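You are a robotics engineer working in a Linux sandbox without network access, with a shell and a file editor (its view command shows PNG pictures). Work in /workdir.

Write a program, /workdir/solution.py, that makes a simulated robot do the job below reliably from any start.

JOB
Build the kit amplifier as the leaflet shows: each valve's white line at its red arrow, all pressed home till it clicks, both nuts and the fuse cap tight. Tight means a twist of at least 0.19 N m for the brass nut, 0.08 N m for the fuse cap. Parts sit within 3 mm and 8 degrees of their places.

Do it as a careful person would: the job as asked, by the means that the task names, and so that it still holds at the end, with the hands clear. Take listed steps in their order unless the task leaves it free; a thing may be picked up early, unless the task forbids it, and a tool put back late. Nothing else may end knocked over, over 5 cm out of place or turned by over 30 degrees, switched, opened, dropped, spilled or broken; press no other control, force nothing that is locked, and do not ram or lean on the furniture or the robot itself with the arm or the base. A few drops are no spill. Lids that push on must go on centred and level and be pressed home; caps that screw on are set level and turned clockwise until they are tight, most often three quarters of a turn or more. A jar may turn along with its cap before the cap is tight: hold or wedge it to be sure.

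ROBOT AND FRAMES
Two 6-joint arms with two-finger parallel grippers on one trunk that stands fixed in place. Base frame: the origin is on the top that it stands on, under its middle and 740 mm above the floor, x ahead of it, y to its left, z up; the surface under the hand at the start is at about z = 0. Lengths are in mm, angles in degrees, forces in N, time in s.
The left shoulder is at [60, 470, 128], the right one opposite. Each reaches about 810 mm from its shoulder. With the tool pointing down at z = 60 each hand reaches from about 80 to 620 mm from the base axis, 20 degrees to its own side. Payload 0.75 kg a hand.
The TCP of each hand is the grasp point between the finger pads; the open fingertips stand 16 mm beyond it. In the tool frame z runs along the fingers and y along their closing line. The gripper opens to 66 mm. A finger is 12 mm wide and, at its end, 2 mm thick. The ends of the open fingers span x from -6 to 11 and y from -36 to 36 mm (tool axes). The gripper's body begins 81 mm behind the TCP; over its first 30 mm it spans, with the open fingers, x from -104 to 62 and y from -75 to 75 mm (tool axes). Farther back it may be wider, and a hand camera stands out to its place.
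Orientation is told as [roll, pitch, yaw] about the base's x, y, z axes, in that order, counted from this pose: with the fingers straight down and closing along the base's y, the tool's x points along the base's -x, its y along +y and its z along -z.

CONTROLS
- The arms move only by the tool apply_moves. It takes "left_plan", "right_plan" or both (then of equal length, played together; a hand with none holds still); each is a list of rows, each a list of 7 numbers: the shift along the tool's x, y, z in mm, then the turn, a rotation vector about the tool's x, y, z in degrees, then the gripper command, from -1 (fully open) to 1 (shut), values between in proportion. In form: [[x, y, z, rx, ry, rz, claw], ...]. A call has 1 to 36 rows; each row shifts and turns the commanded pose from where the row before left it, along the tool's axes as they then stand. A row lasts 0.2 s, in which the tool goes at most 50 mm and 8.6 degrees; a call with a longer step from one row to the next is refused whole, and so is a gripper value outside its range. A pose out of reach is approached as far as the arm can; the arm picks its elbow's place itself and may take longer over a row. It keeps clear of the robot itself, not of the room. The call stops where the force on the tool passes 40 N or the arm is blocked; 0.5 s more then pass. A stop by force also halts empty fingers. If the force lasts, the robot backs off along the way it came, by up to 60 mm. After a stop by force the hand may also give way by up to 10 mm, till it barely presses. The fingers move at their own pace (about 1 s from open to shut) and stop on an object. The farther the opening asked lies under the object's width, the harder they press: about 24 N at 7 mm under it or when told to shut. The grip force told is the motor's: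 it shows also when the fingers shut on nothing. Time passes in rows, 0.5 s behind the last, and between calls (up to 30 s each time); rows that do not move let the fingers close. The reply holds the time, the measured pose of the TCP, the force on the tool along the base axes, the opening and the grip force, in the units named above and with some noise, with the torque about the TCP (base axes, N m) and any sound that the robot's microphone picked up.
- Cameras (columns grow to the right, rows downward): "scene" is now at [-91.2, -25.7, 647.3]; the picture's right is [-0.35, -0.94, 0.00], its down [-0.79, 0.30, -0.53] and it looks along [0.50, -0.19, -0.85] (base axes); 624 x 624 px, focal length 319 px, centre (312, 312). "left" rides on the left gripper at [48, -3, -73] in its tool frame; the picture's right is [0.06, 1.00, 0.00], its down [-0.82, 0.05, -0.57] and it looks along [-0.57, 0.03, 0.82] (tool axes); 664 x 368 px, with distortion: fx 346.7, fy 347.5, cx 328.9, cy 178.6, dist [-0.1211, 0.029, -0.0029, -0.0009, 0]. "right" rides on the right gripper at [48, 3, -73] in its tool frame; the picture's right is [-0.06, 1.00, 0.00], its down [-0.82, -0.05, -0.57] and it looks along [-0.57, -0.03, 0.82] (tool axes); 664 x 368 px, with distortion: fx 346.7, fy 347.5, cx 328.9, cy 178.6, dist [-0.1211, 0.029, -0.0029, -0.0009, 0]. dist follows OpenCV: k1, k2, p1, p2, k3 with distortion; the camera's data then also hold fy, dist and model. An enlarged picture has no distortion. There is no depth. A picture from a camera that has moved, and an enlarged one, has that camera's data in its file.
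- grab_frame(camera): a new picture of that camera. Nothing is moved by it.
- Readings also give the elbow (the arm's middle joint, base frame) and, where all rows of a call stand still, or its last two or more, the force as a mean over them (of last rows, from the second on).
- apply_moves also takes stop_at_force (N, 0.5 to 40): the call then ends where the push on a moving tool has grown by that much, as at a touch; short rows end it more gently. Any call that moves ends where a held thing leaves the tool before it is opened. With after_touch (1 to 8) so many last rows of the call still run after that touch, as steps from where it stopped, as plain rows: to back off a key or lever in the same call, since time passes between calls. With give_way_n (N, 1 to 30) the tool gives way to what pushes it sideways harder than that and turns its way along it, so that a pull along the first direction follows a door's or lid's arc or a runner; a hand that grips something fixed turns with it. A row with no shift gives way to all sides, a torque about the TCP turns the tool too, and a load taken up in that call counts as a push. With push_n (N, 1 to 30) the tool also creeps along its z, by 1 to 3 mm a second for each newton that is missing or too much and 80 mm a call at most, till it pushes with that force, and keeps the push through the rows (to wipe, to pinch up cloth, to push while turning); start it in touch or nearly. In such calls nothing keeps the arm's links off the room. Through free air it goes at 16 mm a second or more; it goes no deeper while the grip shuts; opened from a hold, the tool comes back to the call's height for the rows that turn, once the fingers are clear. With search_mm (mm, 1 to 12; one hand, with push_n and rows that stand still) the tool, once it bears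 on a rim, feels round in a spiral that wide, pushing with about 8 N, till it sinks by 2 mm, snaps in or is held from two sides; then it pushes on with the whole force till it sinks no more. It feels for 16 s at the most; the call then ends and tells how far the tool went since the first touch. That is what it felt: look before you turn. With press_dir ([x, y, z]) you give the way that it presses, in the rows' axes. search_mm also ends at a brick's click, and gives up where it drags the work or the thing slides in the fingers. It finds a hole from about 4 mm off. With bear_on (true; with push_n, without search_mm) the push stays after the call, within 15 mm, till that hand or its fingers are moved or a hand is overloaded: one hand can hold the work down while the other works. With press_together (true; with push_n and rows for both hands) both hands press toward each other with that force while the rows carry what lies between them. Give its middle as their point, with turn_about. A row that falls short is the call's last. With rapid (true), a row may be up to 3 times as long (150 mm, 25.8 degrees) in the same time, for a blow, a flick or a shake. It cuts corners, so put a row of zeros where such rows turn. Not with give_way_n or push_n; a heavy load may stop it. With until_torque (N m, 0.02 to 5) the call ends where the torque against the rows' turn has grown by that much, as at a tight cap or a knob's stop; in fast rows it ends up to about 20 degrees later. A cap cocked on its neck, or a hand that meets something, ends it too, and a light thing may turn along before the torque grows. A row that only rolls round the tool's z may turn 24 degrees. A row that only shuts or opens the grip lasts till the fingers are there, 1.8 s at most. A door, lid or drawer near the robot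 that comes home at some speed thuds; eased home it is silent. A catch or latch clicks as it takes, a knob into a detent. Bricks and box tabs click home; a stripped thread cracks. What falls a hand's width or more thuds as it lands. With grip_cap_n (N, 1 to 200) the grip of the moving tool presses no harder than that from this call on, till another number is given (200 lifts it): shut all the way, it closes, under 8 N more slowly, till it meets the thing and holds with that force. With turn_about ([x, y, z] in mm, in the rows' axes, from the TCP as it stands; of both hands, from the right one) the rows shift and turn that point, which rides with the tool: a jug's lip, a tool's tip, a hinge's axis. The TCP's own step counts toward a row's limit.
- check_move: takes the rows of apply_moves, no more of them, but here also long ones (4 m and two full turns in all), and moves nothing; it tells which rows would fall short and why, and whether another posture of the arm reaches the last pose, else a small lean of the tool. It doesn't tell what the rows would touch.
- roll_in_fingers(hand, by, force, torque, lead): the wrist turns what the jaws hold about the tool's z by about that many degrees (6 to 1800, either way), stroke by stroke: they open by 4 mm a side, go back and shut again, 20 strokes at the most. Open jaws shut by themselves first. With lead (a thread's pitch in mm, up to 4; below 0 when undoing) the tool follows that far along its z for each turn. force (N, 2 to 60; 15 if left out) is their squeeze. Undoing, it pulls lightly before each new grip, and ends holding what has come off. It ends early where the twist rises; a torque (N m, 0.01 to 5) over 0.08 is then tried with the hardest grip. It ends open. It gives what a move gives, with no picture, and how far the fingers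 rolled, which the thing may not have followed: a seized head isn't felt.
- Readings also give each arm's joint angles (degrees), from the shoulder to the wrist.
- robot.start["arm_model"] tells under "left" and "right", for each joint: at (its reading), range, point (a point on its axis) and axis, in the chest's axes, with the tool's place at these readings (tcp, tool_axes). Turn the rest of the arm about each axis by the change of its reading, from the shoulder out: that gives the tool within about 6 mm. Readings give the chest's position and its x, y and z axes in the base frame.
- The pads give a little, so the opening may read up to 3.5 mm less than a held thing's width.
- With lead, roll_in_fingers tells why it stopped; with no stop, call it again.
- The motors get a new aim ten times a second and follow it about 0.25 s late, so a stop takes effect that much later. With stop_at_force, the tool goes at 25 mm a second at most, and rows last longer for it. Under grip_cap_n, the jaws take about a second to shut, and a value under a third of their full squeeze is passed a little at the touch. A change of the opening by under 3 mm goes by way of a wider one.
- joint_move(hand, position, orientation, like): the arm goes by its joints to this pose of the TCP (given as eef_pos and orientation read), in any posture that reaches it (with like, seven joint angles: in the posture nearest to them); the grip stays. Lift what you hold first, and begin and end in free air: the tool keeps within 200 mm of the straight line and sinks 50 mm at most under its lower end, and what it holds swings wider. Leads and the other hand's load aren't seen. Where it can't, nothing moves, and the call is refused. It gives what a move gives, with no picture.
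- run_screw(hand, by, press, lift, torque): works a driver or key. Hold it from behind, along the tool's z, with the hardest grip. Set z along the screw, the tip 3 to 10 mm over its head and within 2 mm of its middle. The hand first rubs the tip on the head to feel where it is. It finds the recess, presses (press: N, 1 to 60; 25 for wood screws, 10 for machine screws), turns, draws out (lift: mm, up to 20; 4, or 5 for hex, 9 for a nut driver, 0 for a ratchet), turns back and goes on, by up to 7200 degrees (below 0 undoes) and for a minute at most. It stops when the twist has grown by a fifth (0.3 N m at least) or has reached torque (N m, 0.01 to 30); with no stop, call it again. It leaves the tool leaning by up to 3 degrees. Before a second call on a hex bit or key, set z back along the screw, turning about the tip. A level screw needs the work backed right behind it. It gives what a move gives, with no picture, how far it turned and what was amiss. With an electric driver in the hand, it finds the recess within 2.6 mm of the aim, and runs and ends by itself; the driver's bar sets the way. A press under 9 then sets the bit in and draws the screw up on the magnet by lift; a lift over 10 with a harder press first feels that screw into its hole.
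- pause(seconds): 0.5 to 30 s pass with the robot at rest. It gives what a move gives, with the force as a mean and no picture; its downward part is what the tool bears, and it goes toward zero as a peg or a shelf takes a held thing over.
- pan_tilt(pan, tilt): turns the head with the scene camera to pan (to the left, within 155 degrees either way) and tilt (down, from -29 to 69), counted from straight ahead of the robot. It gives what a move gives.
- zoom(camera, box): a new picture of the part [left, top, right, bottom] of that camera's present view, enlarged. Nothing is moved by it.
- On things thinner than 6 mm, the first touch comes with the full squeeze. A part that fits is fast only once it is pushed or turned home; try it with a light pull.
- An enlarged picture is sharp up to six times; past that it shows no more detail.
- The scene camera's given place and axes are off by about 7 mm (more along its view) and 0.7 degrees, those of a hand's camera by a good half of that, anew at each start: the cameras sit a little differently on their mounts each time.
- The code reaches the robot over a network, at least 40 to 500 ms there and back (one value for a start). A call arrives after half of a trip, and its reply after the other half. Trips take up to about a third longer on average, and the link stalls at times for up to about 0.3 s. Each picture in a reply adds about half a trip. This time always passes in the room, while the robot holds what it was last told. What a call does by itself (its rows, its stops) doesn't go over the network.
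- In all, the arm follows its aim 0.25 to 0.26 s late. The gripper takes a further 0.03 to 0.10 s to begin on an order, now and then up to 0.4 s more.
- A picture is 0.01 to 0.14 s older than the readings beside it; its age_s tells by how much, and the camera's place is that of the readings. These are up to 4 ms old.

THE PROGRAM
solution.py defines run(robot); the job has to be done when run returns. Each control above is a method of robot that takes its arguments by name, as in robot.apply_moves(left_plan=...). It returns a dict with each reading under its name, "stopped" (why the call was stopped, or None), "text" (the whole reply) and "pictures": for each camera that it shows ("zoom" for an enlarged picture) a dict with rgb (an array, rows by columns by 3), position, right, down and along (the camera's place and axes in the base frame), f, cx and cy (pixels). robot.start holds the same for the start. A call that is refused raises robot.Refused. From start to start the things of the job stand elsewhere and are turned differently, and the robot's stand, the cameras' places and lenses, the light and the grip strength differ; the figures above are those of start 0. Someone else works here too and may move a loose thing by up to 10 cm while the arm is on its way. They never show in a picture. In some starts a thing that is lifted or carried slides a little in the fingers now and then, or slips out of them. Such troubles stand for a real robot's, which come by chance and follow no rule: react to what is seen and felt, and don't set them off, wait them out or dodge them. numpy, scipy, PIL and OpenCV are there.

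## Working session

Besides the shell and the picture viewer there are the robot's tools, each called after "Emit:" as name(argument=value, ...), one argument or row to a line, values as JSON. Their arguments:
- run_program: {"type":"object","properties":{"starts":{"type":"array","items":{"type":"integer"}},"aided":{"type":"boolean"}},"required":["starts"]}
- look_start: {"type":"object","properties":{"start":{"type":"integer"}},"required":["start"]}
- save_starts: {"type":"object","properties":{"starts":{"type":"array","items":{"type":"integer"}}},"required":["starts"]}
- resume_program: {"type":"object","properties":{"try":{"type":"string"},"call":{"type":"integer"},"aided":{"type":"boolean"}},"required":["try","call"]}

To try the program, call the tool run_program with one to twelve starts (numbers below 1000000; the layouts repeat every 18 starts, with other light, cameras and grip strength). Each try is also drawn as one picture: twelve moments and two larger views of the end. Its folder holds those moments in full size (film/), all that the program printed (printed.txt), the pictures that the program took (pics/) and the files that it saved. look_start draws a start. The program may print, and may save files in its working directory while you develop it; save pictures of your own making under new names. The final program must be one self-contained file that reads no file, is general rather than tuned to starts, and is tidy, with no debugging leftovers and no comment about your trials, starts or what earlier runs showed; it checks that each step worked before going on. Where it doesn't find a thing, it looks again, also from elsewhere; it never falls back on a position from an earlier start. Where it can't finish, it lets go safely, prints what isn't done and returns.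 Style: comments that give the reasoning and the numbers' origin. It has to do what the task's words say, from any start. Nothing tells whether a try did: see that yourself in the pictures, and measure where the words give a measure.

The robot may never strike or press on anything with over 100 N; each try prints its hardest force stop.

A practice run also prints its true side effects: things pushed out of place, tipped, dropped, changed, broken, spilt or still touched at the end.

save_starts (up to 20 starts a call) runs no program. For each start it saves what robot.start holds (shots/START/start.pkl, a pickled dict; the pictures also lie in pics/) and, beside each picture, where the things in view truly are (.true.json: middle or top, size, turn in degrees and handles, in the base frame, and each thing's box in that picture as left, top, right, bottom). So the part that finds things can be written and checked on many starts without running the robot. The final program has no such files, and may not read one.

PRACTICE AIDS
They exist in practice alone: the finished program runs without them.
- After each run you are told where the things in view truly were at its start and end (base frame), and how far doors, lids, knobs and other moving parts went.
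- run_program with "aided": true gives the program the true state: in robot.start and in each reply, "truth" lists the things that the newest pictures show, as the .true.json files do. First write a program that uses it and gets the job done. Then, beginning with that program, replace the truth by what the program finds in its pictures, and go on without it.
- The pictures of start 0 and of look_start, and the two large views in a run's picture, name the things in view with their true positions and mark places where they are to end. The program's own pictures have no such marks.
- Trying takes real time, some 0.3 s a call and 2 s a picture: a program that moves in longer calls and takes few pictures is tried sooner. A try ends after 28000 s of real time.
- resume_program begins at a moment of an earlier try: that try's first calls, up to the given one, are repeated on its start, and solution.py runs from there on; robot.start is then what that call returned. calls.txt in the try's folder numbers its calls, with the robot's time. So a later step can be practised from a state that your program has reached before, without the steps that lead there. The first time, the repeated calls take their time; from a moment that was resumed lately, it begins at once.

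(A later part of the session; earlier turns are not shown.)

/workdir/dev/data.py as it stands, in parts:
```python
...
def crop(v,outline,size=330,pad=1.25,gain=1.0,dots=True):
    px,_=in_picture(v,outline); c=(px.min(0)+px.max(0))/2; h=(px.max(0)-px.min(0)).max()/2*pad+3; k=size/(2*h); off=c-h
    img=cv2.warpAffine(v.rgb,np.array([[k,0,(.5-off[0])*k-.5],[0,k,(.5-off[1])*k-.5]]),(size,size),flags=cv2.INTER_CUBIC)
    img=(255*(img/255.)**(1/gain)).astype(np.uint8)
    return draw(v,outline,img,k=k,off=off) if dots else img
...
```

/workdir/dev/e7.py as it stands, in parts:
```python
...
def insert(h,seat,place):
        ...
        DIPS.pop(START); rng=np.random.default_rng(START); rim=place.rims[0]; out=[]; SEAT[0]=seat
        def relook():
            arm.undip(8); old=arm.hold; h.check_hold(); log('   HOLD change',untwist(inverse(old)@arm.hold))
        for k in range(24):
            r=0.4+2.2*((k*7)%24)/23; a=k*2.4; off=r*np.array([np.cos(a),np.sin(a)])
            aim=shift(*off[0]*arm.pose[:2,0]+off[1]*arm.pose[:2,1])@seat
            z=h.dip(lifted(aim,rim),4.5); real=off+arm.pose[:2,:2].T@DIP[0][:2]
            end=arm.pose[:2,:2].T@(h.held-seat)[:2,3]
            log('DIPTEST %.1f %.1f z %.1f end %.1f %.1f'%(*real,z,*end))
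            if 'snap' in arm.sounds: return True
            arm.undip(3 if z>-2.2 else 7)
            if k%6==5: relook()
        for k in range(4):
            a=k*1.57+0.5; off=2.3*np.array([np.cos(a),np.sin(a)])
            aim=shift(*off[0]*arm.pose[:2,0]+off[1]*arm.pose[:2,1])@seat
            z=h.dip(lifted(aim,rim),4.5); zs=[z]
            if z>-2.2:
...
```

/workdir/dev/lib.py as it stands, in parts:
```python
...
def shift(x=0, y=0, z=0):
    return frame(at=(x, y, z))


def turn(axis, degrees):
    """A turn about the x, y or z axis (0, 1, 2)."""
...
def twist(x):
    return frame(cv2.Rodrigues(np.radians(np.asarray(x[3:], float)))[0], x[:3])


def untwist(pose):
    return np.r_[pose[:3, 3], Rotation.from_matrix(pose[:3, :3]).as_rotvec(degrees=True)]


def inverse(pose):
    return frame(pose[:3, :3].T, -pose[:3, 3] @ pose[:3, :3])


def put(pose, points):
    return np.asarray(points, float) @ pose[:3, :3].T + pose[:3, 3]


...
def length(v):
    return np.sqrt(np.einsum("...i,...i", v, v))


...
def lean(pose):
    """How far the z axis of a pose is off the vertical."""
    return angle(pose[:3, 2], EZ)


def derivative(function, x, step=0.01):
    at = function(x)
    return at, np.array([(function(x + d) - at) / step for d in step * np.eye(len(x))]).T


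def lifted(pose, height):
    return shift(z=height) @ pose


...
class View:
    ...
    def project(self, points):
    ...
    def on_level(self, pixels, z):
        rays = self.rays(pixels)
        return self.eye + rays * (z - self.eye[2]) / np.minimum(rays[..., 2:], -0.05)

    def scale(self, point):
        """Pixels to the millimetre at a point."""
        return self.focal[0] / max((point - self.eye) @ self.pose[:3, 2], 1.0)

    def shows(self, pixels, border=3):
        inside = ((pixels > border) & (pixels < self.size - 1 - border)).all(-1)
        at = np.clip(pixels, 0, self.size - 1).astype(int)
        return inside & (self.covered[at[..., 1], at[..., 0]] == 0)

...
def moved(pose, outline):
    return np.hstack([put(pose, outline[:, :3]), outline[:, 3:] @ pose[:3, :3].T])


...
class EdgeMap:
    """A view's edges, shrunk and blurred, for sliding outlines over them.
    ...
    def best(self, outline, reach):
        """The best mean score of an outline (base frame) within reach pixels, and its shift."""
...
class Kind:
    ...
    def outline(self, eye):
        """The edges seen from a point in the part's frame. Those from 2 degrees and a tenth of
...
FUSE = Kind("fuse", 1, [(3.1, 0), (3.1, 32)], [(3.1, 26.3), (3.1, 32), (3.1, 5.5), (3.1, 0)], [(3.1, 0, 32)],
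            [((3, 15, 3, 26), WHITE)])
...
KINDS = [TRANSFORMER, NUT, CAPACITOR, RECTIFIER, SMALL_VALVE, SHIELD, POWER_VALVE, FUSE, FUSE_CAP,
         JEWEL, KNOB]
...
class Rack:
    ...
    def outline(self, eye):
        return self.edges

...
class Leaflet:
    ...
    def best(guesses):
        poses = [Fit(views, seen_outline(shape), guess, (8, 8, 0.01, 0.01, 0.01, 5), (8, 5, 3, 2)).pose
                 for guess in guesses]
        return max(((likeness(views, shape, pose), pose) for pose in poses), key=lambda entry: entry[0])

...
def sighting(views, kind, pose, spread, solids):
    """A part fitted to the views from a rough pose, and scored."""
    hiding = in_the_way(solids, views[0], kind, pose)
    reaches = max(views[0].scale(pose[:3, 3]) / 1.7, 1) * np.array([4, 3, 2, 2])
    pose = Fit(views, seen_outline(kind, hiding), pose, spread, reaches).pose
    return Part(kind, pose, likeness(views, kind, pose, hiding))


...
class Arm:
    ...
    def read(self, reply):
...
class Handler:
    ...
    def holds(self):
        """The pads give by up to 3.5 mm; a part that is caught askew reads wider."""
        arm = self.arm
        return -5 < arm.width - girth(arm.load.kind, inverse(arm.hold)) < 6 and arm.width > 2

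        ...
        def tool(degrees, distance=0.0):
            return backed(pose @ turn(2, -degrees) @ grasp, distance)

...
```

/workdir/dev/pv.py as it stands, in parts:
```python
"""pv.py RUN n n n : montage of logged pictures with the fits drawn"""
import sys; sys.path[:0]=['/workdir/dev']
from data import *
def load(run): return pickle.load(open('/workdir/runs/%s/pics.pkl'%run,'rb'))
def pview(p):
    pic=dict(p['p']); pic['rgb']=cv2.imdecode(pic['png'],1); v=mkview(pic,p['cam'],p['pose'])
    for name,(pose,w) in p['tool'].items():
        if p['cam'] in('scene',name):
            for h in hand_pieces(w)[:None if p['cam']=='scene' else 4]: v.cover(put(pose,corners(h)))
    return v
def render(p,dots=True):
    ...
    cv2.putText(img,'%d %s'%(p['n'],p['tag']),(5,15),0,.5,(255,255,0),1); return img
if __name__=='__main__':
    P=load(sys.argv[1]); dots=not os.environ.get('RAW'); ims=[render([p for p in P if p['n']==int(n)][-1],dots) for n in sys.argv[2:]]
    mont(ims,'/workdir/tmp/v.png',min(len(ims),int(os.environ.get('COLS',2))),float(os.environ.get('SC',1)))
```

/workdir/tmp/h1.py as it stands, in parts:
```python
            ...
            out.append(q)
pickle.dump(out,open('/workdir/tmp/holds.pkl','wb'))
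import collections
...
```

```bash
cd /workdir && cat > tmp/h2.py <<'E'
import sys,glob; sys.path[:0]=['/workdir/dev']
from pv import *
Q=pickle.load(open('/workdir/tmp/holds.pkl','rb'))
def spread_of(hold,s):
    about=inverse(hold)@shift(z=8)
    _,sl=derivative(lambda x:untwist(about@twist(x)@inverse(about)),np.zeros(6))
    return sl@np.diag((0.1*np.array(s))**2)@sl.T
def cands(v,k,tool,held,solids,N=10):
    pads=tool@shift(z=8); hold=inverse(pads)@held
    sc=v.scale(put(held,k.middle)); E=EdgeMap(v,0.8*sc); out=[]
    tall=k.height>40
    for s in (-3,0,3,6,9,12,15,18):
        for a in (range(-12,13,3) if tall else (-10,0,10)):
            for b in ((-4,0,4) if tall else (0,)):
                pose=lifted(pads,-s)@turn(1,a)@turn(0,b)@hold
                o=moved(pose,k.outline(put(inverse(pose),v.eye))); 
                o=o[v.shows(v.project(o[:,:3]))]
                if len(o)<10: continue
                score,off=E.best(o,2*sc); m=put(pose,k.middle)
                mv=v.on_level(v.project(m)+off,m[2])-m
                out.append((score,(s,a,b),shift(*mv)@pose))
    out.sort(key=lambda e:-e[0]); return out
def foot_err(k,a,b):
    d=a[:3,3]-b[:3,3]; z=d@b[:3,2]; return length(d-z*b[:3,2]),z
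if __name__=='__main__':
  R=[]
  for i,q in enumerate(Q):
    k=KINDS[q['kind']]
    if k is FUSE or lean(q['guess'])>30: continue
    v=pview(q); tool=q['tool'][q['cam']][0]; T=time.time()
    C=cands(v,k,tool,q['guess'],[]); sp=spread_of(inverse(tool)@q['guess'],[2,.8,1.5,3,4,.3])
    picks=[(0,(0,0,0),q['guess'])]+C[:12]
    F=[(h,c,sighting([v],k,p,sp,[])) for c,h,p in picks]
    R.append((i,[(h,c,f.pose,f.score) for h,c,f in F]))
  pickle.dump(R,open('/workdir/tmp/h2.pkl','wb')); print(time.time()-T)
E
time python3 tmp/h2.py; cat > tmp/h3.py <<'E'
import sys; sys.path[:0]=['/workdir/tmp']
from h2 import *
R=pickle.load(open('/workdir/tmp/h2.pkl','rb'))
for i,F in R:
    q=Q[i]; k=KINDS[q['kind']]; h,c,p,s=max(F,key=lambda f:f[3]); l,z=foot_err(k,p,F[0][2])
    if l>1.5 or abs(z)>2:
        tm=lambda p:(q['true'][0]-put(p,k.middle)) if q['true'] else ''
        print(q['run'][:3],q['run'][9:],q['n'],k.name[:6],'unm %.2f'%F[0][3],tm(F[0][2]),'best %.2f'%s,h,'d %.1f %.1f'%(l,z),tm(p),'lean %.0f/%s'%(lean(p),q['true'][1] if q['true'] else ''))
print(len(R))
E
python3 tmp/h3.py
```

```text
0.27027463912963867
017 13 96 valve  unm 0.57 [ 0.4 -0.9  0.8] best 0.58 (3, -3, 0) d 4.2 -2.5 [-0.1 -3.9  3.4] lean 3/0
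017 13 142 valve  unm 0.34 [-0.2  0.   1.2] best 0.68 (-3, -12, 4) d 8.8 4.2 [ 0.7  2.8 -2.2] lean 13/1
017 13 198 lamp l unm 0.30  best 0.71 (-3, -10, 0) d 0.6 2.9  lean 10/
017 9 72 brass  unm 0.48 [ 0.1  0.3 -0.8] best 0.54 (0, -10, 0) d 2.1 -0.3 [ 0.4 -0.7 -0.5] lean 10/1
017 9 82 brass  unm 0.50 [-0.2  0.8 -1.2] best 0.60 (0, -10, 0) d 2.2 -0.2 [ 0.  -0.3 -0.9] lean 10/0
017 9 125 brass  unm 0.63 [-1.  -0.1 -0.2] best 0.64 (-3, 0, 0) d 1.9 2.7 [-1.9  1.3 -2.9] lean 1/0
017 9 167 brass  unm 0.53 [-0.2 -0.7  1.1] best 0.61 (-3, 0, 0) d 1.2 2.8 [-1.2 -0.2 -1.8] lean 2/1
017 9 182 brass  unm 0.48 [-0.6 -0.7  2.4] best 0.58 (-3, 0, 0) d 0.8 3.2 [-0.9  0.1 -0.8] lean 1/0
018 13 69 fuse c unm 0.59 [-0.5 -0.6  1.9] best 0.71 (3, 0, 0) d 0.9 -2.4 [-1.3 -1.9  4.3] lean 2/1
018 17 66 fuse c unm 0.52 [1.  1.4 0.1] best 0.63 (3, 0, 0) d 0.9 -3.0 [2.  0.9 3.1] lean 1/0
018 9 85 brass  unm 0.46 [-0.2  0.3 -1. ] best 0.52 (0, -10, 0) d 2.1 -0.2 [ 0.1 -0.7 -0.7] lean 10/1
020 45 104 transf unm 0.27 [-5.3  0.7  0.1] best 0.55 (-3, -9, -4) d 5.4 3.3 [-3.3  3.  -2.9] lean 11/1
020 46 118 brass  unm 0.60 [0.5 0.1 0.6] best 0.61 (-3, 0, 0) d 2.0 2.5 [ 0.2 -1.9 -1.9] lean 0/0
020 47 494 capaci unm 0.61 [ 0.4  0.3 -1.4] best 0.65 (3, 0, 0) d 1.0 -2.7 [-0.4 -0.3  1.3] lean 0/1
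020 47 593 small  unm 0.47 [0.8 1.2 0.9] best 0.53 (0, -3, -4) d 2.8 0.1 [-0.6  1.2  0.8] lean 4/2
020 47 615 small  unm 0.57 [0.6 0.2 1.5] best 0.58 (-3, -3, 4) d 0.8 2.8 [-0.1  1.4 -1.3] lean 3/1
020 47 626 small  unm 0.21 [ 2.2 -2.4  5.1] best 0.32 (9, -12, 0) d 6.8 -8.1 [ 3.7 -2.8 13.7] lean 12/44
020 47 638 small  unm 0.23 [ 2.4 -1.5  5.4] best 0.34 (0, -12, 4) d 5.4 1.0 [ 4.  -0.1  5. ] lean 12/56
020 47 651 small  unm 0.22 [ 3.  -1.1  5.9] best 0.30 (3, -12, 0) d 8.7 -2.0 [ 4.7 -2.8  8.6] lean 12/59
020 47 666 small  unm 0.13 [-2.4 -0.4  5.4] best 0.35 (3, -12, 0) d 9.4 -2.1 [-5.8  0.7  8.2] lean 12/69
020 47 723 small  unm 0.66 [ 1.2 -0.2  3.1] best 0.69 (-3, 3, 0) d 0.0 2.7 [ 1.  -0.7  0.4] lean 1/0
020 47 741 small  unm 0.59 [0.3 1.  0.8] best 0.62 (-3, -3, 0) d 0.7 3.1 [-1.7  1.4 -2.3] lean 3/1
020 47 761 valve  unm 0.34 [0.5 0.5 0.1] best 0.38 (3, 0, 0) d 0.7 -2.3 [ 0.3 -0.4  2.4] lean 1/0
020 47 798 valve  unm 0.67 [0.5 0.9 0.5] best 0.68 (3, 0, 0) d 0.6 -2.3 [0.5 1.8 2.9] lean 1/1
020 47 947 power  unm 0.60 [ 0.4  0.3 -0.4] best 0.64 (6, 3, 0) d 0.7 -5.9 [2.6 0.5 5.5] lean 2/0
020 47 967 power  unm 0.60 [-0.2 -0.1  0.7] best 0.62 (3, 0, 0) d 1.3 -3.2 [-0.  -1.5  3.9] lean 0/1
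020 47 998 power  unm 0.48 [1.2 1.2 1.7] best 0.60 (6, 0, 0) d 0.7 -5.9 [2.4 0.4 7.6] lean 1/1
020 48 50 transf unm 0.62 [-2.2 -0.6  0.7] best 0.77 (-3, -3, 0) d 0.3 2.3 [-2.7 -1.1 -1.6] lean 1/1
020 48 135 brass  unm 0.68 [-1.8  1.  -2.9] best 0.70 (3, 0, 0) d 2.2 -2.5 [ 0.1  0.3 -0.4] lean 1/0
020 48 303 brass  unm 0.30 [ 2.4  2.5 -0. ] best 0.70 (-3, 0, 0) d 1.6 2.9 [ 0.8  2.  -2.9] lean 0/0
020 48 489 capaci unm 0.74 [-0.3  0.3 -1. ] best 0.75 (3, 0, 0) d 1.7 -2.9 [ 0.7 -1.   1.8] lean 1/1
022 49 92 small  unm 0.62 [-0.4  0.6  1.4] best 0.64 (-3, -3, 0) d 0.4 3.0 [-1.7  1.2 -1.5] lean 2/1
022 49 125 small  unm 0.65 [-0.8 -0.2  0.7] best 0.65 (-3, 0, 0) d 0.5 2.8 [-2.   0.3 -2.2] lean 1/1
022 49 159 small  unm 0.63 [-0.5  0.1  1. ] best 0.64 (-3, -3, 0) d 0.3 2.9 [-1.8  0.7 -1.9] lean 2/2
022 49 212 small  unm 0.64 [-0.1 -0.   1.4] best 0.64 (-3, -3, 0) d 0.4 3.0 [-1.4  0.5 -1.6] lean 2/1
022 49 271 small  unm 0.54 [0.4 0.5 0.2] best 0.59 (-3, -9, 0) d 5.4 3.4 [-0.6  0.4 -2.8] lean 9/0
022 49 313 valve  unm 0.69 [-0.7 -0.4  0.9] best 0.70 (3, 0, 0) d 0.7 -2.2 [-0.9 -1.3  3.1] lean 0/0
022 49 410 valve  unm 0.65 [0.7 0.7 1.2] best 0.65 (3, 0, 0) d 0.2 -2.7 [0.7 1.1 3.8] lean 1/0
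022 50 56 small  unm 0.56 [ 0.5 -1.6 -0. ] best 0.61 (0, -6, 0) d 5.0 0.2 [-1.3 -0.8 -0. ] lean 7/0
022 50 93 small  unm 0.52 [ 1. -1. -0.] best 0.61 (0, -6, 0) d 5.4 0.3 [-0.9  0.2 -0.1] lean 7/4
022 50 131 small  unm 0.54 [ 0.6 -1.   0.2] best 0.63 (3, -6, 0) d 6.2 -2.7 [-2.5  0.5  3.1] lean 6/3
022 50 176 small  unm 0.44 [ 1.7 -0.9 -0.3] best 0.60 (0, -6, 0) d 5.1 0.3 [-0.2 -0.2 -0.4] lean 6/3
022 50 244 small  unm 0.19 [-0.5 -1.1  8.3] best 0.45 (6, -12, 0) d 8.7 -5.1 [-4.5  0.3 13.8] lean 17/33
022 50 248 small  unm 0.34 [-3.4  3.9  4.2] best 0.41 (-3, 0, 0) d 1.9 2.8 [-2.   4.6  1.3] lean 4/58
022 50 252 small  unm 0.49 [-0.2  1.7  0.8] best 0.52 (-3, -6, 0) d 1.6 2.6 [-2.6 -1.9 -1.6] lean 6/2
022 50 287 small  unm 0.50 [-0.2 -0.1  1.6] best 0.61 (18, -12, 0) d 6.0 -17.2 [-0.1 -0.  19.4] lean 12/1
022 50 317 small  unm 0.55 [ 0.  -1.1  1.4] best 0.65 (-3, -9, 0) d 5.2 3.1 [-0.3 -0.2 -1.4] lean 9/0
022 50 378 fuse c unm 0.72 [-0.   0.2  0.1] best 0.78 (6, -10, 0) d 6.0 -5.5 [-1.6 -2.6  5.9] lean 11/0
022 52 55 power  unm 0.32 [ -0.4  -0.3 -11.1] best 0.64 (12, -3, 0) d 0.4 -12.1 [0.5 0.1 1. ] lean 2/1
022 52 105 power  unm 0.42 [  2.7   3.2 -11.8] best 0.59 (12, 3, 4) d 1.3 -11.5 [ 1.4  0.2 -0.2] lean 3/5
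022 52 158 power  unm 0.46 [  3.6   3.1 -11.4] best 0.59 (9, 3, 4) d 2.0 -8.4 [ 1.8  1.  -2.9] lean 4/5
022 52 218 power  unm 0.44 [  2.3   2.5 -10.8] best 0.58 (9, 6, 4) d 3.0 -7.8 [ 1.1 -0.1 -2.6] lean 7/7
022 52 274 power  unm 0.46 [  3.3   2.7 -11.3] best 0.60 (12, 3, 4) d 2.0 -11.7 [ 1.5 -0.4  0.4] lean 3/4
022 52 294 power  unm 0.37 [  4.5   4.4 -13.3] best 0.56 (9, -3, 0) d 6.4 -9.3 [ 2.1  1.3 -4. ] lean 5/2
022 52 316 power  unm 0.37 [ 4.   3.9 -4.1] best 0.58 (-3, -6, 0) d 8.1 2.6 [ 2.9  1.6 -6.4] lean 8/0
022 52 330 power  unm 0.52 [ 0.8  1.2 -2.6] best 0.67 (3, -3, 0) d 3.3 -3.0 [0.1 0.  0.5] lean 3/3
022 52 342 power  unm 0.37 [ 1.9  0.7 -2.6] best 0.69 (3, -6, 0) d 5.6 -2.9 [1.3 0.2 0.5] lean 6/5
022 52 397 power  unm 0.37 [ 6.2  1.9 -1.8] best 0.59 (18, -9, 0) d 9.9 -18.5 [ 2.2  1.2 17.1] lean 9/1
022 53 119 capaci unm 0.69 [-0.9 -0.3 -2. ] best 0.78 (3, 3, 0) d 1.0 -2.9 [-1.1 -0.   0.9] lean 1/1
022 53 148 capaci unm 0.68 [-0.3  0.2 -2.2] best 0.75 (3, 3, 0) d 0.9 -3.3 [-0.7  0.6  1.1] lean 1/1
022 53 188 capaci unm 0.69 [-0.8 -0.7 -2. ] best 0.77 (3, 3, 0) d 0.3 -2.8 [-1.5  0.   0.8] lean 2/3
022 53 203 capaci unm 0.72 [-0.  -0.3 -1. ] best 0.77 (3, 0, 0) d 0.9 -2.6 [0.  0.1 1.6] lean 1/1
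022 53 214 capaci unm 0.65 [-0.5 -0.1 -1.4] best 0.77 (3, 6, 0) d 2.2 -3.1 [-1.1  0.4  1.9] lean 6/5
022 53 227 capaci unm 0.46 [-1.3  0.6 -1.9] best 0.75 (3, 12, 0) d 6.2 -2.3 [-1.2  0.2  0.9] lean 11/10
022 53 242 capaci unm 0.58 [ 0.7 -1.1 -1.7] best 0.77 (3, 9, 0) d 3.6 -1.9 [-0.1 -0.3  0.5] lean 8/8
022 54 57 small  unm 0.66 [ 2.2 -1.  -3.2] best 0.68 (3, 0, 0) d 0.9 -2.8 [ 1.1 -1.4 -0.3] lean 0/0
022 56 70 rectif unm 0.40 [-0.8  0.1 -0.7] best 0.66 (3, 0, -4) d 3.5 -3.0 [-0.8 -0.5  2.4] lean 4/4
022 56 128 rectif unm 0.40 [-1.3  0.6  1.7] best 0.63 (0, 0, -4) d 4.4 0.2 [-0.4 -0.   1.6] lean 4/4
022 56 168 rectif unm 0.39 [-1.   0.1  1.2] best 0.64 (0, 0, -4) d 5.3 0.3 [ 0.2 -1.1  1.1] lean 4/5
022 56 207 rectif unm 0.22 [-2.6 -0.5  2.7] best 0.63 (0, 12, -4) d 14.3 1.3 [ 0.6 -1.1  2.5] lean 14/14
022 56 258 rectif unm -0.20 [-2.4 -7.2  8.7] best 0.24 (15, 6, 4) d 8.1 -14.5 [-3.8 -6.1 23.6] lean 8/60
022 56 305 rectif unm 0.61 [ 0.7 -0.5  0.6] best 0.66 (3, 0, 0) d 1.1 -2.7 [-0.6 -0.3  3.3] lean 0/1
022 56 351 pointe unm 0.62  best 0.64 (3, 0, 0) d 1.2 -2.7  lean 1/
022 56 387 pointe unm 0.61  best 0.65 (3, 0, 0) d 1.4 -2.6  lean 2/
022 56 422 pointe unm 0.62  best 0.64 (3, 0, 0) d 1.4 -2.2  lean 2/
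022 57 106 small  unm 0.55 [-1.2  0.2  1.6] best 0.63 (-3, -9, 0) d 5.4 3.2 [-0.2 -0.3 -1.3] lean 9/0
022 59 100 small  unm 0.39 [ -2.8 -14.   -2.1] best 0.41 (0, 0, 4) d 2.1 0.0 [ -2.7 -14.1  -2. ] lean 4/81
022 59 254 small  unm 0.64 [ 0.7  0.5 -2.2] best 0.66 (3, 0, 0) d 0.6 -2.8 [ 0.8 -0.6  0.6] lean 0/0
022 59 274 small  unm 0.59 [-1.1  1.1 -0.5] best 0.62 (3, -6, 0) d 6.6 -2.8 [2.  3.3 2.4] lean 6/1
022 59 313 power  unm 0.56 [-1.7 -1.2 -0.2] best 0.64 (0, 0, 0) d 1.6 -0.0 [-0.3 -1.2 -0.2] lean 1/1
022 59 376 power  unm 0.61 [-0.2 -1.4  1. ] best 0.64 (6, 0, 0) d 1.1 -5.8 [-0.9  0.5  6.8] lean 1/1
022 62 139 lamp l unm 0.63  best 0.64 (-3, 0, 0) d 2.0 2.8  lean 1/
022 62 241 lamp l unm 0.65  best 0.65 (-3, 0, 0) d 2.0 3.0  lean 3/
022 62 297 lamp l unm 0.64  best 0.66 (-3, 0, 0) d 2.0 2.9  lean 3/
022 64 80 small  unm 0.58 [1.2 0.8 0.8] best 0.60 (-3, -3, 0) d 0.4 3.0 [ 3.   1.2 -2.2] lean 3/1
022 65 142 fuse c unm 0.74 [ 1.4 -0.5  3.2] best 0.78 (3, -10, 0) d 4.9 -2.7 [1.9 1.9 6.1] lean 10/0
022 66 55 power  unm 0.60 [-0.4  1.2  1.7] best 0.61 (-3, -3, 0) d 0.2 3.0 [ 0.3 -0.2 -1.3] lean 2/0
022 66 115 power  unm 0.57 [-0.4  0.7 -1.6] best 0.59 (3, 0, 0) d 1.2 -3.0 [-0.1  1.8  1.4] lean 0/1
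022 66 205 fuse c unm 0.71 [-0.9 -0.8  2. ] best 0.80 (3, -10, 0) d 5.3 -2.7 [-3.2 -1.9  5. ] lean 10/0
159
real	1m3.621s
user	1m3.253s
sys	0m0.224s
```

```bash
cd /workdir && python3 - <<'E'
exec(open('/workdir/tmp/ed.py').read())
print(open('/workdir/tmp/ed.py').read())
E
python3 dev/lg.py 022_start64 95 400 -c | cut -c1-150 | grep -v -E "look |dip\(" | awk 'NR<=34' ; cat tmp/r3.py | head -40
```

```text
def sub(p,a,b):
    s=open(p).read(); assert s.count(a)==1,(p,a,s.count(a)); open(p,'w').write(s.replace(a,b))
def span(p,a,b,new):
    s=open(p).read(); i=s.index(a); j=s.index(b,i) if b else len(s); open(p,'w').write(s[:i]+new+s[j:])
G,ED,CH,P,FU,FI,A,R,B,PL,H,J=['/workdir/src/%s.py'%n for n in '10_geometry 20_edges 30_chassis 35_parts 37_furniture 38_finding 40_arm 50_room 60_bench 70_plan 75_handling 80_job'.split()]

170 #96  [check_move] right hand would fall short: row 10 (row 10: the arm would meet the robot's body; short by 29.0 mm and 0.0 degrees; another post
170 #96  permits False r 119 z 46 lean 25
170 #97  [check_move] right hand would fall short: row 10 (row 10: the arm would meet the robot's body; short by 16.0 mm and 0.0 degrees; another post
170 #97  permits False r 119 z 46 lean 25
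170 #98  [check_move] right hand would fall short: row 10 (row 10: the arm would meet the robot's body; short by 34.0 mm and 0.0 degrees; another post
170 #98  permits False r 117 z 43 lean 25
170 #99  [check_move] right hand would fall short: row 10 (row 10: the arm would meet the robot's body; short by 16.0 mm and 0.0 degrees; another post
170 #99  permits False r 122 z 44 lean 45
170 #100  [check_move] right hand would fall short: row 10 (row 10: the arm would meet the robot's body; short by 22.0 mm and 0.0 degrees; another pos
170 #100  permits False r 117 z 43 lean 25
170 #101  [check_move] right hand would fall short: row 10 (row 10: the arm would meet the robot's body; short by 9.0 mm and 0.0 degrees; another post
170 #101  permits False r 122 z 44 lean 45
170 #102  [check_move] right hand would fall short: row 10 (row 10: the arm would meet the robot's body; short by 21.0 mm and 0.0 degrees; another pos
170 #102  permits False r 118 z 42 lean 45
170 #103  [check_move] right hand would fall short: row 10 (row 10: the arm would meet the robot's body; short by 14.0 mm and 0.0 degrees; another pos
170 #103  permits False r 118 z 42 lean 45
170 #104  [check_move] right hand would fall short: row 9, 10 (row 9: the arm would meet the robot's body; short by 19.0 mm and 0.0 degrees; another p
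170 #104  permits False r 118 z 46 lean 25
170 #105  [check_move] right hand would fall short: row 10 (row 10: the arm would meet the robot's body; short by 22.0 mm and 0.0 degrees; another pos
170 #105  permits False r 119 z 46 lean 25
170 #106  [check_move] right hand would fall short: row 10 (row 10: the arm would meet the robot's body; short by 23.0 mm and 0.0 degrees; another pos
170 #106  permits False r 121 z 44 lean 45
170 #107  [check_move] right hand would fall short: row 9, 10, 11 (row 9: the arm would meet the robot's body; short by 23.0 mm and 0.0 degrees; no cl
170 #107  permits False r 116 z 43 lean 25
170 #108  [check_move] right hand would fall short: row 10 (row 10: the arm would meet the robot's body; short by 28.0 mm and 0.0 degrees; another pos
170 #108  permits False r 117 z 43 lean 25
170 #109  [check_move] right hand would fall short: row 9, 10 (row 9: the arm would meet the robot's body; short by 22.0 mm and 0.0 degrees; another p
170 #109  permits False r 118 z 46 lean 25
170 #110  [check_move] right hand would fall short: row 9, 10 (row 9: the arm would meet the robot's body; short by 19.0 mm and 0.0 degrees; another p
170 #110  permits False r 115 z 44 lean 12
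170 #111  [check_move] right hand would fall short: row 10, 11 (row 10: the arm would meet the robot's body; short by 29.0 mm and 0.0 degrees; no clea
170 #111  permits False r 118 z 42 lean 45
170 #112  [check_move] right hand would fall short: row 9, 10, 11 (row 9: the arm would meet the robot's body; short by 22.0 mm and 0.0 degrees; no cl
170 #112  permits False r 118 z 46 lean 25
import sys; sys.path[:0]=['dev','tmp']
from p1 import *
np.set_printoptions(precision=0,suppress=True,linewidth=220)
Planner.spare_base=staticmethod(lambda *a: None)
guard = Solid(shift(68,-470), 83, 108)
fingers = np.vstack([*map(corners, hand_pieces(OPENING)[:2])])
for n in range(18,36):
    b=mkbench(n); a=b.arms[1]
    rackend=min(p[1,3]-90 for s,p in b.racks[:2])
    out='%d wall %.0f rackend-230 %.0f'%(n%18,b.wall,rackend-230)
    for part in b.loose:
        d=(part.centre-a.shoulder)[:2]
        if length(d)<150:
            pl=Planner(b,part.kind); G=pl.grasps if part.upright else pl.all_grasps; c,o=pl.table(a,part.pose,G,25,part); tools=part.pose@G
            placed = fingers @ np.swapaxes(tools[..., :3, :3], -1, -2) + tools[..., None, :3, 3]
            gaps = guard.gap(placed.reshape(-1, 3)).reshape(placed.shape[:-1]).min(-1)
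            g=np.where(c<12,gaps,-99); k=np.unravel_index(g.argmax(),g.shape)
            out+=' | %s %s r%.0f gap %.0f c%.0f lean %d'%(part.kind.name,part.centre[:2],length(d),g[k],min(c[k],99),tl(tools[k]))
    print(out,flush=True)
import json
j=json.load(open('runs/021_start11/pics/000_scene.json'))
for px in ((600,370),(520,262),(470,192)):
    d=np.array(j['along'])+(px[0]-j['cx'])/j['f']*np.array(j['right'])+(px[1]-j['cy'])/j['f']*np.array(j['down']); p=np.array(j['position']); print(p-d*p[2]/d[2])
```

```bash
cd /workdir && for s in 65 66; do python3 dev/lg.py 022_start$s 39 900 | grep -v -E "stroke|dip\(|inserted|heard|look tighten|look confirm|find_line" | cut -c1-150 | tail -n +2 | awk '/fuse/{f=1} f' | head -24; echo; done;  python3 dev/lg.py 022_start59 39 240 | grep -v -E "stroke|dip\(|inserted|heard|look confirm" | cut -c1-150 | head -40
```

```text
68 #39 PICK fuse right at [311.5 -468.9 20 ] lean 0 tilt 0 open 24.0 score 0.64
110 #41  look locate 0.61 mv [1.6 0.9 0 ] turn 0.0 w 24.7 t-m [-0.2 0.5 0 ] yaw -90 tilt 0 z [4.0, 36.0]
119 #46 MOUNT fuse [115. -68.]
167 #72 PICK fuse cap left at [348.9 415.2 15. ] lean 0 tilt 12 open 40.0 score 0.50
180 #75  look locate 0.20 mv [-10.8 9.4 2.3] turn 0.0 w 40.1 no truth
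180 #76 TROUBLE the fuse cap is not where it was seen ['locate', 'pick', 'deliver', 'advance', 'build']
180 #76 RECOVER
180 #76 SURVEY
190 #87  missing ['fuse cap'] racks 3 leaflets 2 fallen ['small valve'] min score 0.64
190 #87 SEARCH fuse cap
234 #92 TROUBLE no clear way ['route', 'travel', 'look_from_above', 'search', 'advance']
234 #92 RECOVER
234 #92 SURVEY
242 #103  missing ['fuse cap'] racks 3 leaflets 2 fallen ['small valve'] min score 0.64
242 #103 SEARCH fuse cap
274 #107 PICK fuse cap right at [161.8 -575.2 11.7] lean 85 tilt 75 open 40.0 score 0.69
289 #109  look locate 0.14 mv [10.6 -8.9 3.7] turn 0.3 w 39.7 t-m [-14.2 -1.2 3.5] yaw 87 tilt 0 z [0.0, 30.0]
289 #110 TROUBLE the fuse cap is not where it was seen ['locate', 'pick', 'deliver', 'advance', 'build']
289 #110 RECOVER
289 #110 SURVEY
295 #121  missing [] racks 3 leaflets 2 fallen ['small valve'] min score 0.64
295 #133 PICK fuse cap right at [133.3 -574. 15. ] lean 0 tilt 25 open 40.0 score 0.87
320 #135  look locate 0.71 mv [-0.2 0.4 -0.1] turn 0.0 w 39.7 t-m [0.5 2.4 0 ] yaw 28 tilt 0 z [0.0, 30.0]
330 #140 MOUNT fuse cap [115. -68.]

233 #127 PICK fuse right at [312.6 -471.1 20 ] lean 0 tilt 0 open 24.0 score 0.65
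238 #129  look locate 0.55 mv [-0.8 -0.2 0 ] turn 0.0 w 23.9 t-m [-0.2 0.4 -0.1] yaw -90 tilt 0 z [4.0, 36.0]
245 #134 MOUNT fuse [115. -68.]
265 #175 TROUBLE no hand can get at it ['deliver', 'advance', 'build', 'run', 'run']
265 #175 RECOVER
265 #175 SURVEY
273 #186  missing [] racks 3 leaflets 2 fallen ['rectifier valve'] min score 0.57
273 #194 PICK fuse cap right at [182.3 -444.7 15. ] lean 0 tilt 25 open 40.0 score 0.72
285 #196  look locate 0.60 mv [0 -0.1 0 ] turn 0.0 w 40.2 t-m [-0.2 0 0.1] yaw 178 tilt 0 z [0.0, 30.0]
294 #203 MOUNT fuse cap [115. -68.]
300 #205  look check_hold 0.68 mv [-0.3 0 0 ] turn 0.0 w 21.0 t-m [-1. -0.8 2. ] yaw 178 tilt 0 z [99.0, 129.0]
300 #206  chassis right sup 0.56 hits 59 [0.2 -0.3 -0.4 0 0 0 ] UNSOUND
354 #245 TIGHTEN fuse cap right span 120 open 28.0 tilt 12
500 #349 END power valve t-m [0.5 0.2 1. ] yaw 0 tilt 0 z [51.0, 146.0]
500 #349 END power valve t-m [0.8 0.8 1. ] yaw 1 tilt 0 z [51.0, 146.0]
500 #349 END fuse no truth
500 #349 END fuse cap t-m [0.4 0.1 0 ] yaw 20 tilt 0 z [60.0, 90.0]

67 #41  missing [] racks 3 leaflets 2 fallen ['small valve', 'power valve', 'small valve'] min score 0.54
67 #41 PICK small valve right at [265.2 -186.8 18.9] lean 60 tilt 12 open 39.0 score 0.54
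108 #43  look locate 0.51 mv [13.2 -5.6 -15.8] turn 0.8 w 39.3 t-m [34.3 2.2 -9. ] yaw -82 tilt 90 z [-2.0, 22.0]
108 #43 PICK small valve right at [245. -190 18.7] lean 61 tilt 12 open 39.0 score 0.54
113 #45  look locate 0.46 mv [-0.1 0.1 -0.1] turn 0.6 w 39.3 t-m [33.4 2.2 -8.8] yaw -82 tilt 90 z [-2.0, 22.0]
123 #51 TROUBLE the fingers do not hold the small valve ['feel_hold', 'pick', 'deliver', 'advance', 'build']
123 #51 RECOVER
126 #53 SURVEY
131 #64  missing [] racks 3 leaflets 2 fallen ['small valve', 'power valve', 'small valve'] min score 0.54
131 #64 PICK small valve right at [266.3 -186.6 17.7] lean 63 tilt 60 open 39.0 score 0.54
168 #66  look locate 0.35 mv [-0.8 -4.6 0.1] turn 0.3 w 39.0 t-m [11.5 3.7 -7.7] yaw -81 tilt 90 z [-2.0, 22.0]
181 #75  look check_hold 0.29 mv [0.1 0.1 0 ] turn 0.0 w 19.6 t-m [11.8 2.9 -7.6] yaw -82 tilt 90 z [24.0, 47.0]
186 #78  look find_line 0.38 mv [-11.6 -5.2 -1.2] turn 0.2 w 19.6 t-m [3.5 8. -2.4] yaw -80 tilt 81 z [201.0, 232.0]
189 #80  look find_line 0.08 mv [-10.8 1.8 -1.1] turn 0.1 w 19.6 t-m [2.1 2.1 -1.3] yaw -80 tilt 81 z [199.0, 230.0]
192 #82  look find_line -0.06 mv [-5.4 -0.7 -0.5] turn 0.2 w 19.6 t-m [2.4 8.9 -2.5] yaw -80 tilt 82 z [202.0, 233.0]
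195 #84  look find_line 0.36 mv [-5.3 -6.6 -0.4] turn 0.1 w 19.6 t-m [-7.3 9.9 -1.9] yaw -80 tilt 82 z [205.0, 236.0]
203 #86  look find_line 0.36 mv [7. 2.2 0.7] turn 0.1 w 19.5 t-m [-5.6 -18.1 -2.3] yaw -81 tilt 81 z [204.0, 236.0]
214 #89  look find_line 0.35 mv [9.4 -4.1 1.1] turn 0.1 w 19.5 t-m [-20.1 -9.3 -2.1] yaw -80 tilt 81 z [202.0, 233.0]
222 #91  look find_line 0.38 mv [-11.2 2.3 -1. ] turn 0.1 w 19.5 t-m [1.9 -0.3 -1.6] yaw -81 tilt 81 z [200.0, 231.0]
230 #93  look find_line 0.08 mv [-15. -2.1 -1.4] turn 0.1 w 19.5 t-m [-0.3 -4.5 -2.5] yaw -81 tilt 81 z [201.0, 232.0]
233 #95  look find_line 0.31 mv [-6.8 -5. -0.9] turn 0.0 w 19.5 t-m [-7.8 4.2 -2. ] yaw -81 tilt 81 z [199.0, 230.0]
240 #97  look find_line 0.29 mv [5.7 7.5 0.6] turn 0.1 w 19.5 t-m [-0.8 -18.4 -1.9] yaw -81 tilt 81 z [203.0, 234.0]
240 #97  line False
240 #97 SET DOWN [15. -125. 0.]
254 #100  look check_hold 0.48 mv [0.2 0.1 0.1] turn 0.3 w 19.4 t-m [-2.8 -14.1 -2. ] yaw -80 tilt 81 z [26.0, 58.0]
263 #104 PICK small valve right at [16.5 -124.7 28.5] lean 0 tilt 0 open 39.0 score 0.54
268 #106  look locate 0.08 mv [12.6 2.9 0.1] turn 0.0 w 38.3 t-m [-14.5 -6.3 -17.5] yaw -81 tilt 90 z [-1.0, 22.0]
268 #107 TROUBLE the small valve is not where it was seen ['locate', 'pick', 'deliver', 'advance', 'build']
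268 #107 RECOVER
268 #107 SURVEY
283 #118  missing [] racks 3 leaflets 2 fallen ['small valve', 'power valve', 'small valve'] min score 0.59
283 #118 PICK small valve right at [350.7 -334.9 19.9] lean 58 tilt 45 open 39.0 score 0.60
304 #120  look locate 0.60 mv [1.3 0.3 0.4] turn 0.3 w 38.3 t-m [2.7 0.3 -0.7] yaw 40 tilt 63 z [-6.0, 44.0]
313 #126  look check_hold 0.57 mv [0.4 0.9 -0.1] turn 0.2 w 20.0 t-m [3.2 0.4 -0.4] yaw 43 tilt 63 z [18.0, 69.0]
318 #128  look find_line 0.13 mv [-7.2 -4.7 7.4] turn 0.1 w 20.0 t-m [-8.4 3.7 1. ] yaw 25 tilt 5 z [190.0, 250.0]
321 #130  look find_line 0.00 mv [0 0 0.] turn 0.0 w 20.0 t-m [1.4 -0.6 0.5] yaw 24 tilt 5 z [188.0, 248.0]
324 #132  look find_line 0.01 mv [-8.9 0.9 9. ] turn 0.0 w 20.0 t-m [-6.1 9.9 0.8] yaw 24 tilt 5 z [189.0, 249.0]
331 #134  look find_line 0.40 mv [-3.7 -0.3 3.5] turn 0.2 w 20.0 t-m [-1.1 -3.2 1.2] yaw 25 tilt 5 z [191.0, 250.0]
335 #136  look find_line 0.48 mv [-0.4 -1.2 0.5] turn 0.1 w 20.0 t-m [0.7 1.5 1. ] yaw 24 tilt 5 z [189.0, 249.0]
339 #138  look find_line 0.48 mv [0.2 -0.7 -0.2] turn 0.0 w 20.0 t-m [-0.4 1.4 1.1] yaw 25 tilt 5 z [190.0, 250.0]
```

```bash
cd /workdir && cat > tmp/v2.py <<'E'
import sys; sys.path[:0]=['/workdir/dev']
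from pv import *
P=load('022_start59')
ims=[render([p for p in P if p['n']==n][-1]) for n in (43,66)]
m=[p for p in P if p['tag']=='survey'][0]; v=pview(m)
nxt=[p for p in P if p['n']==43][-1]
o=np.vstack([moved(pose,KINDS[k].outline(put(inverse(pose),v.eye))) for k,pose,_ in nxt['parts'] if lean(pose)>30 and pose[1,3]>-260])
ims+=[crop(v,o,368,dots=False,gain=1.5),crop(v,o,368,gain=1.5)]
cv2.imwrite('/workdir/tmp/v.png',np.vstack([np.hstack(ims[:2]),np.hstack(ims[2:]+[np.zeros((368,1328-736,3),np.uint8)])])[...,::-1])
E
python3 tmp/v2.py
```

```text
(no output)
```

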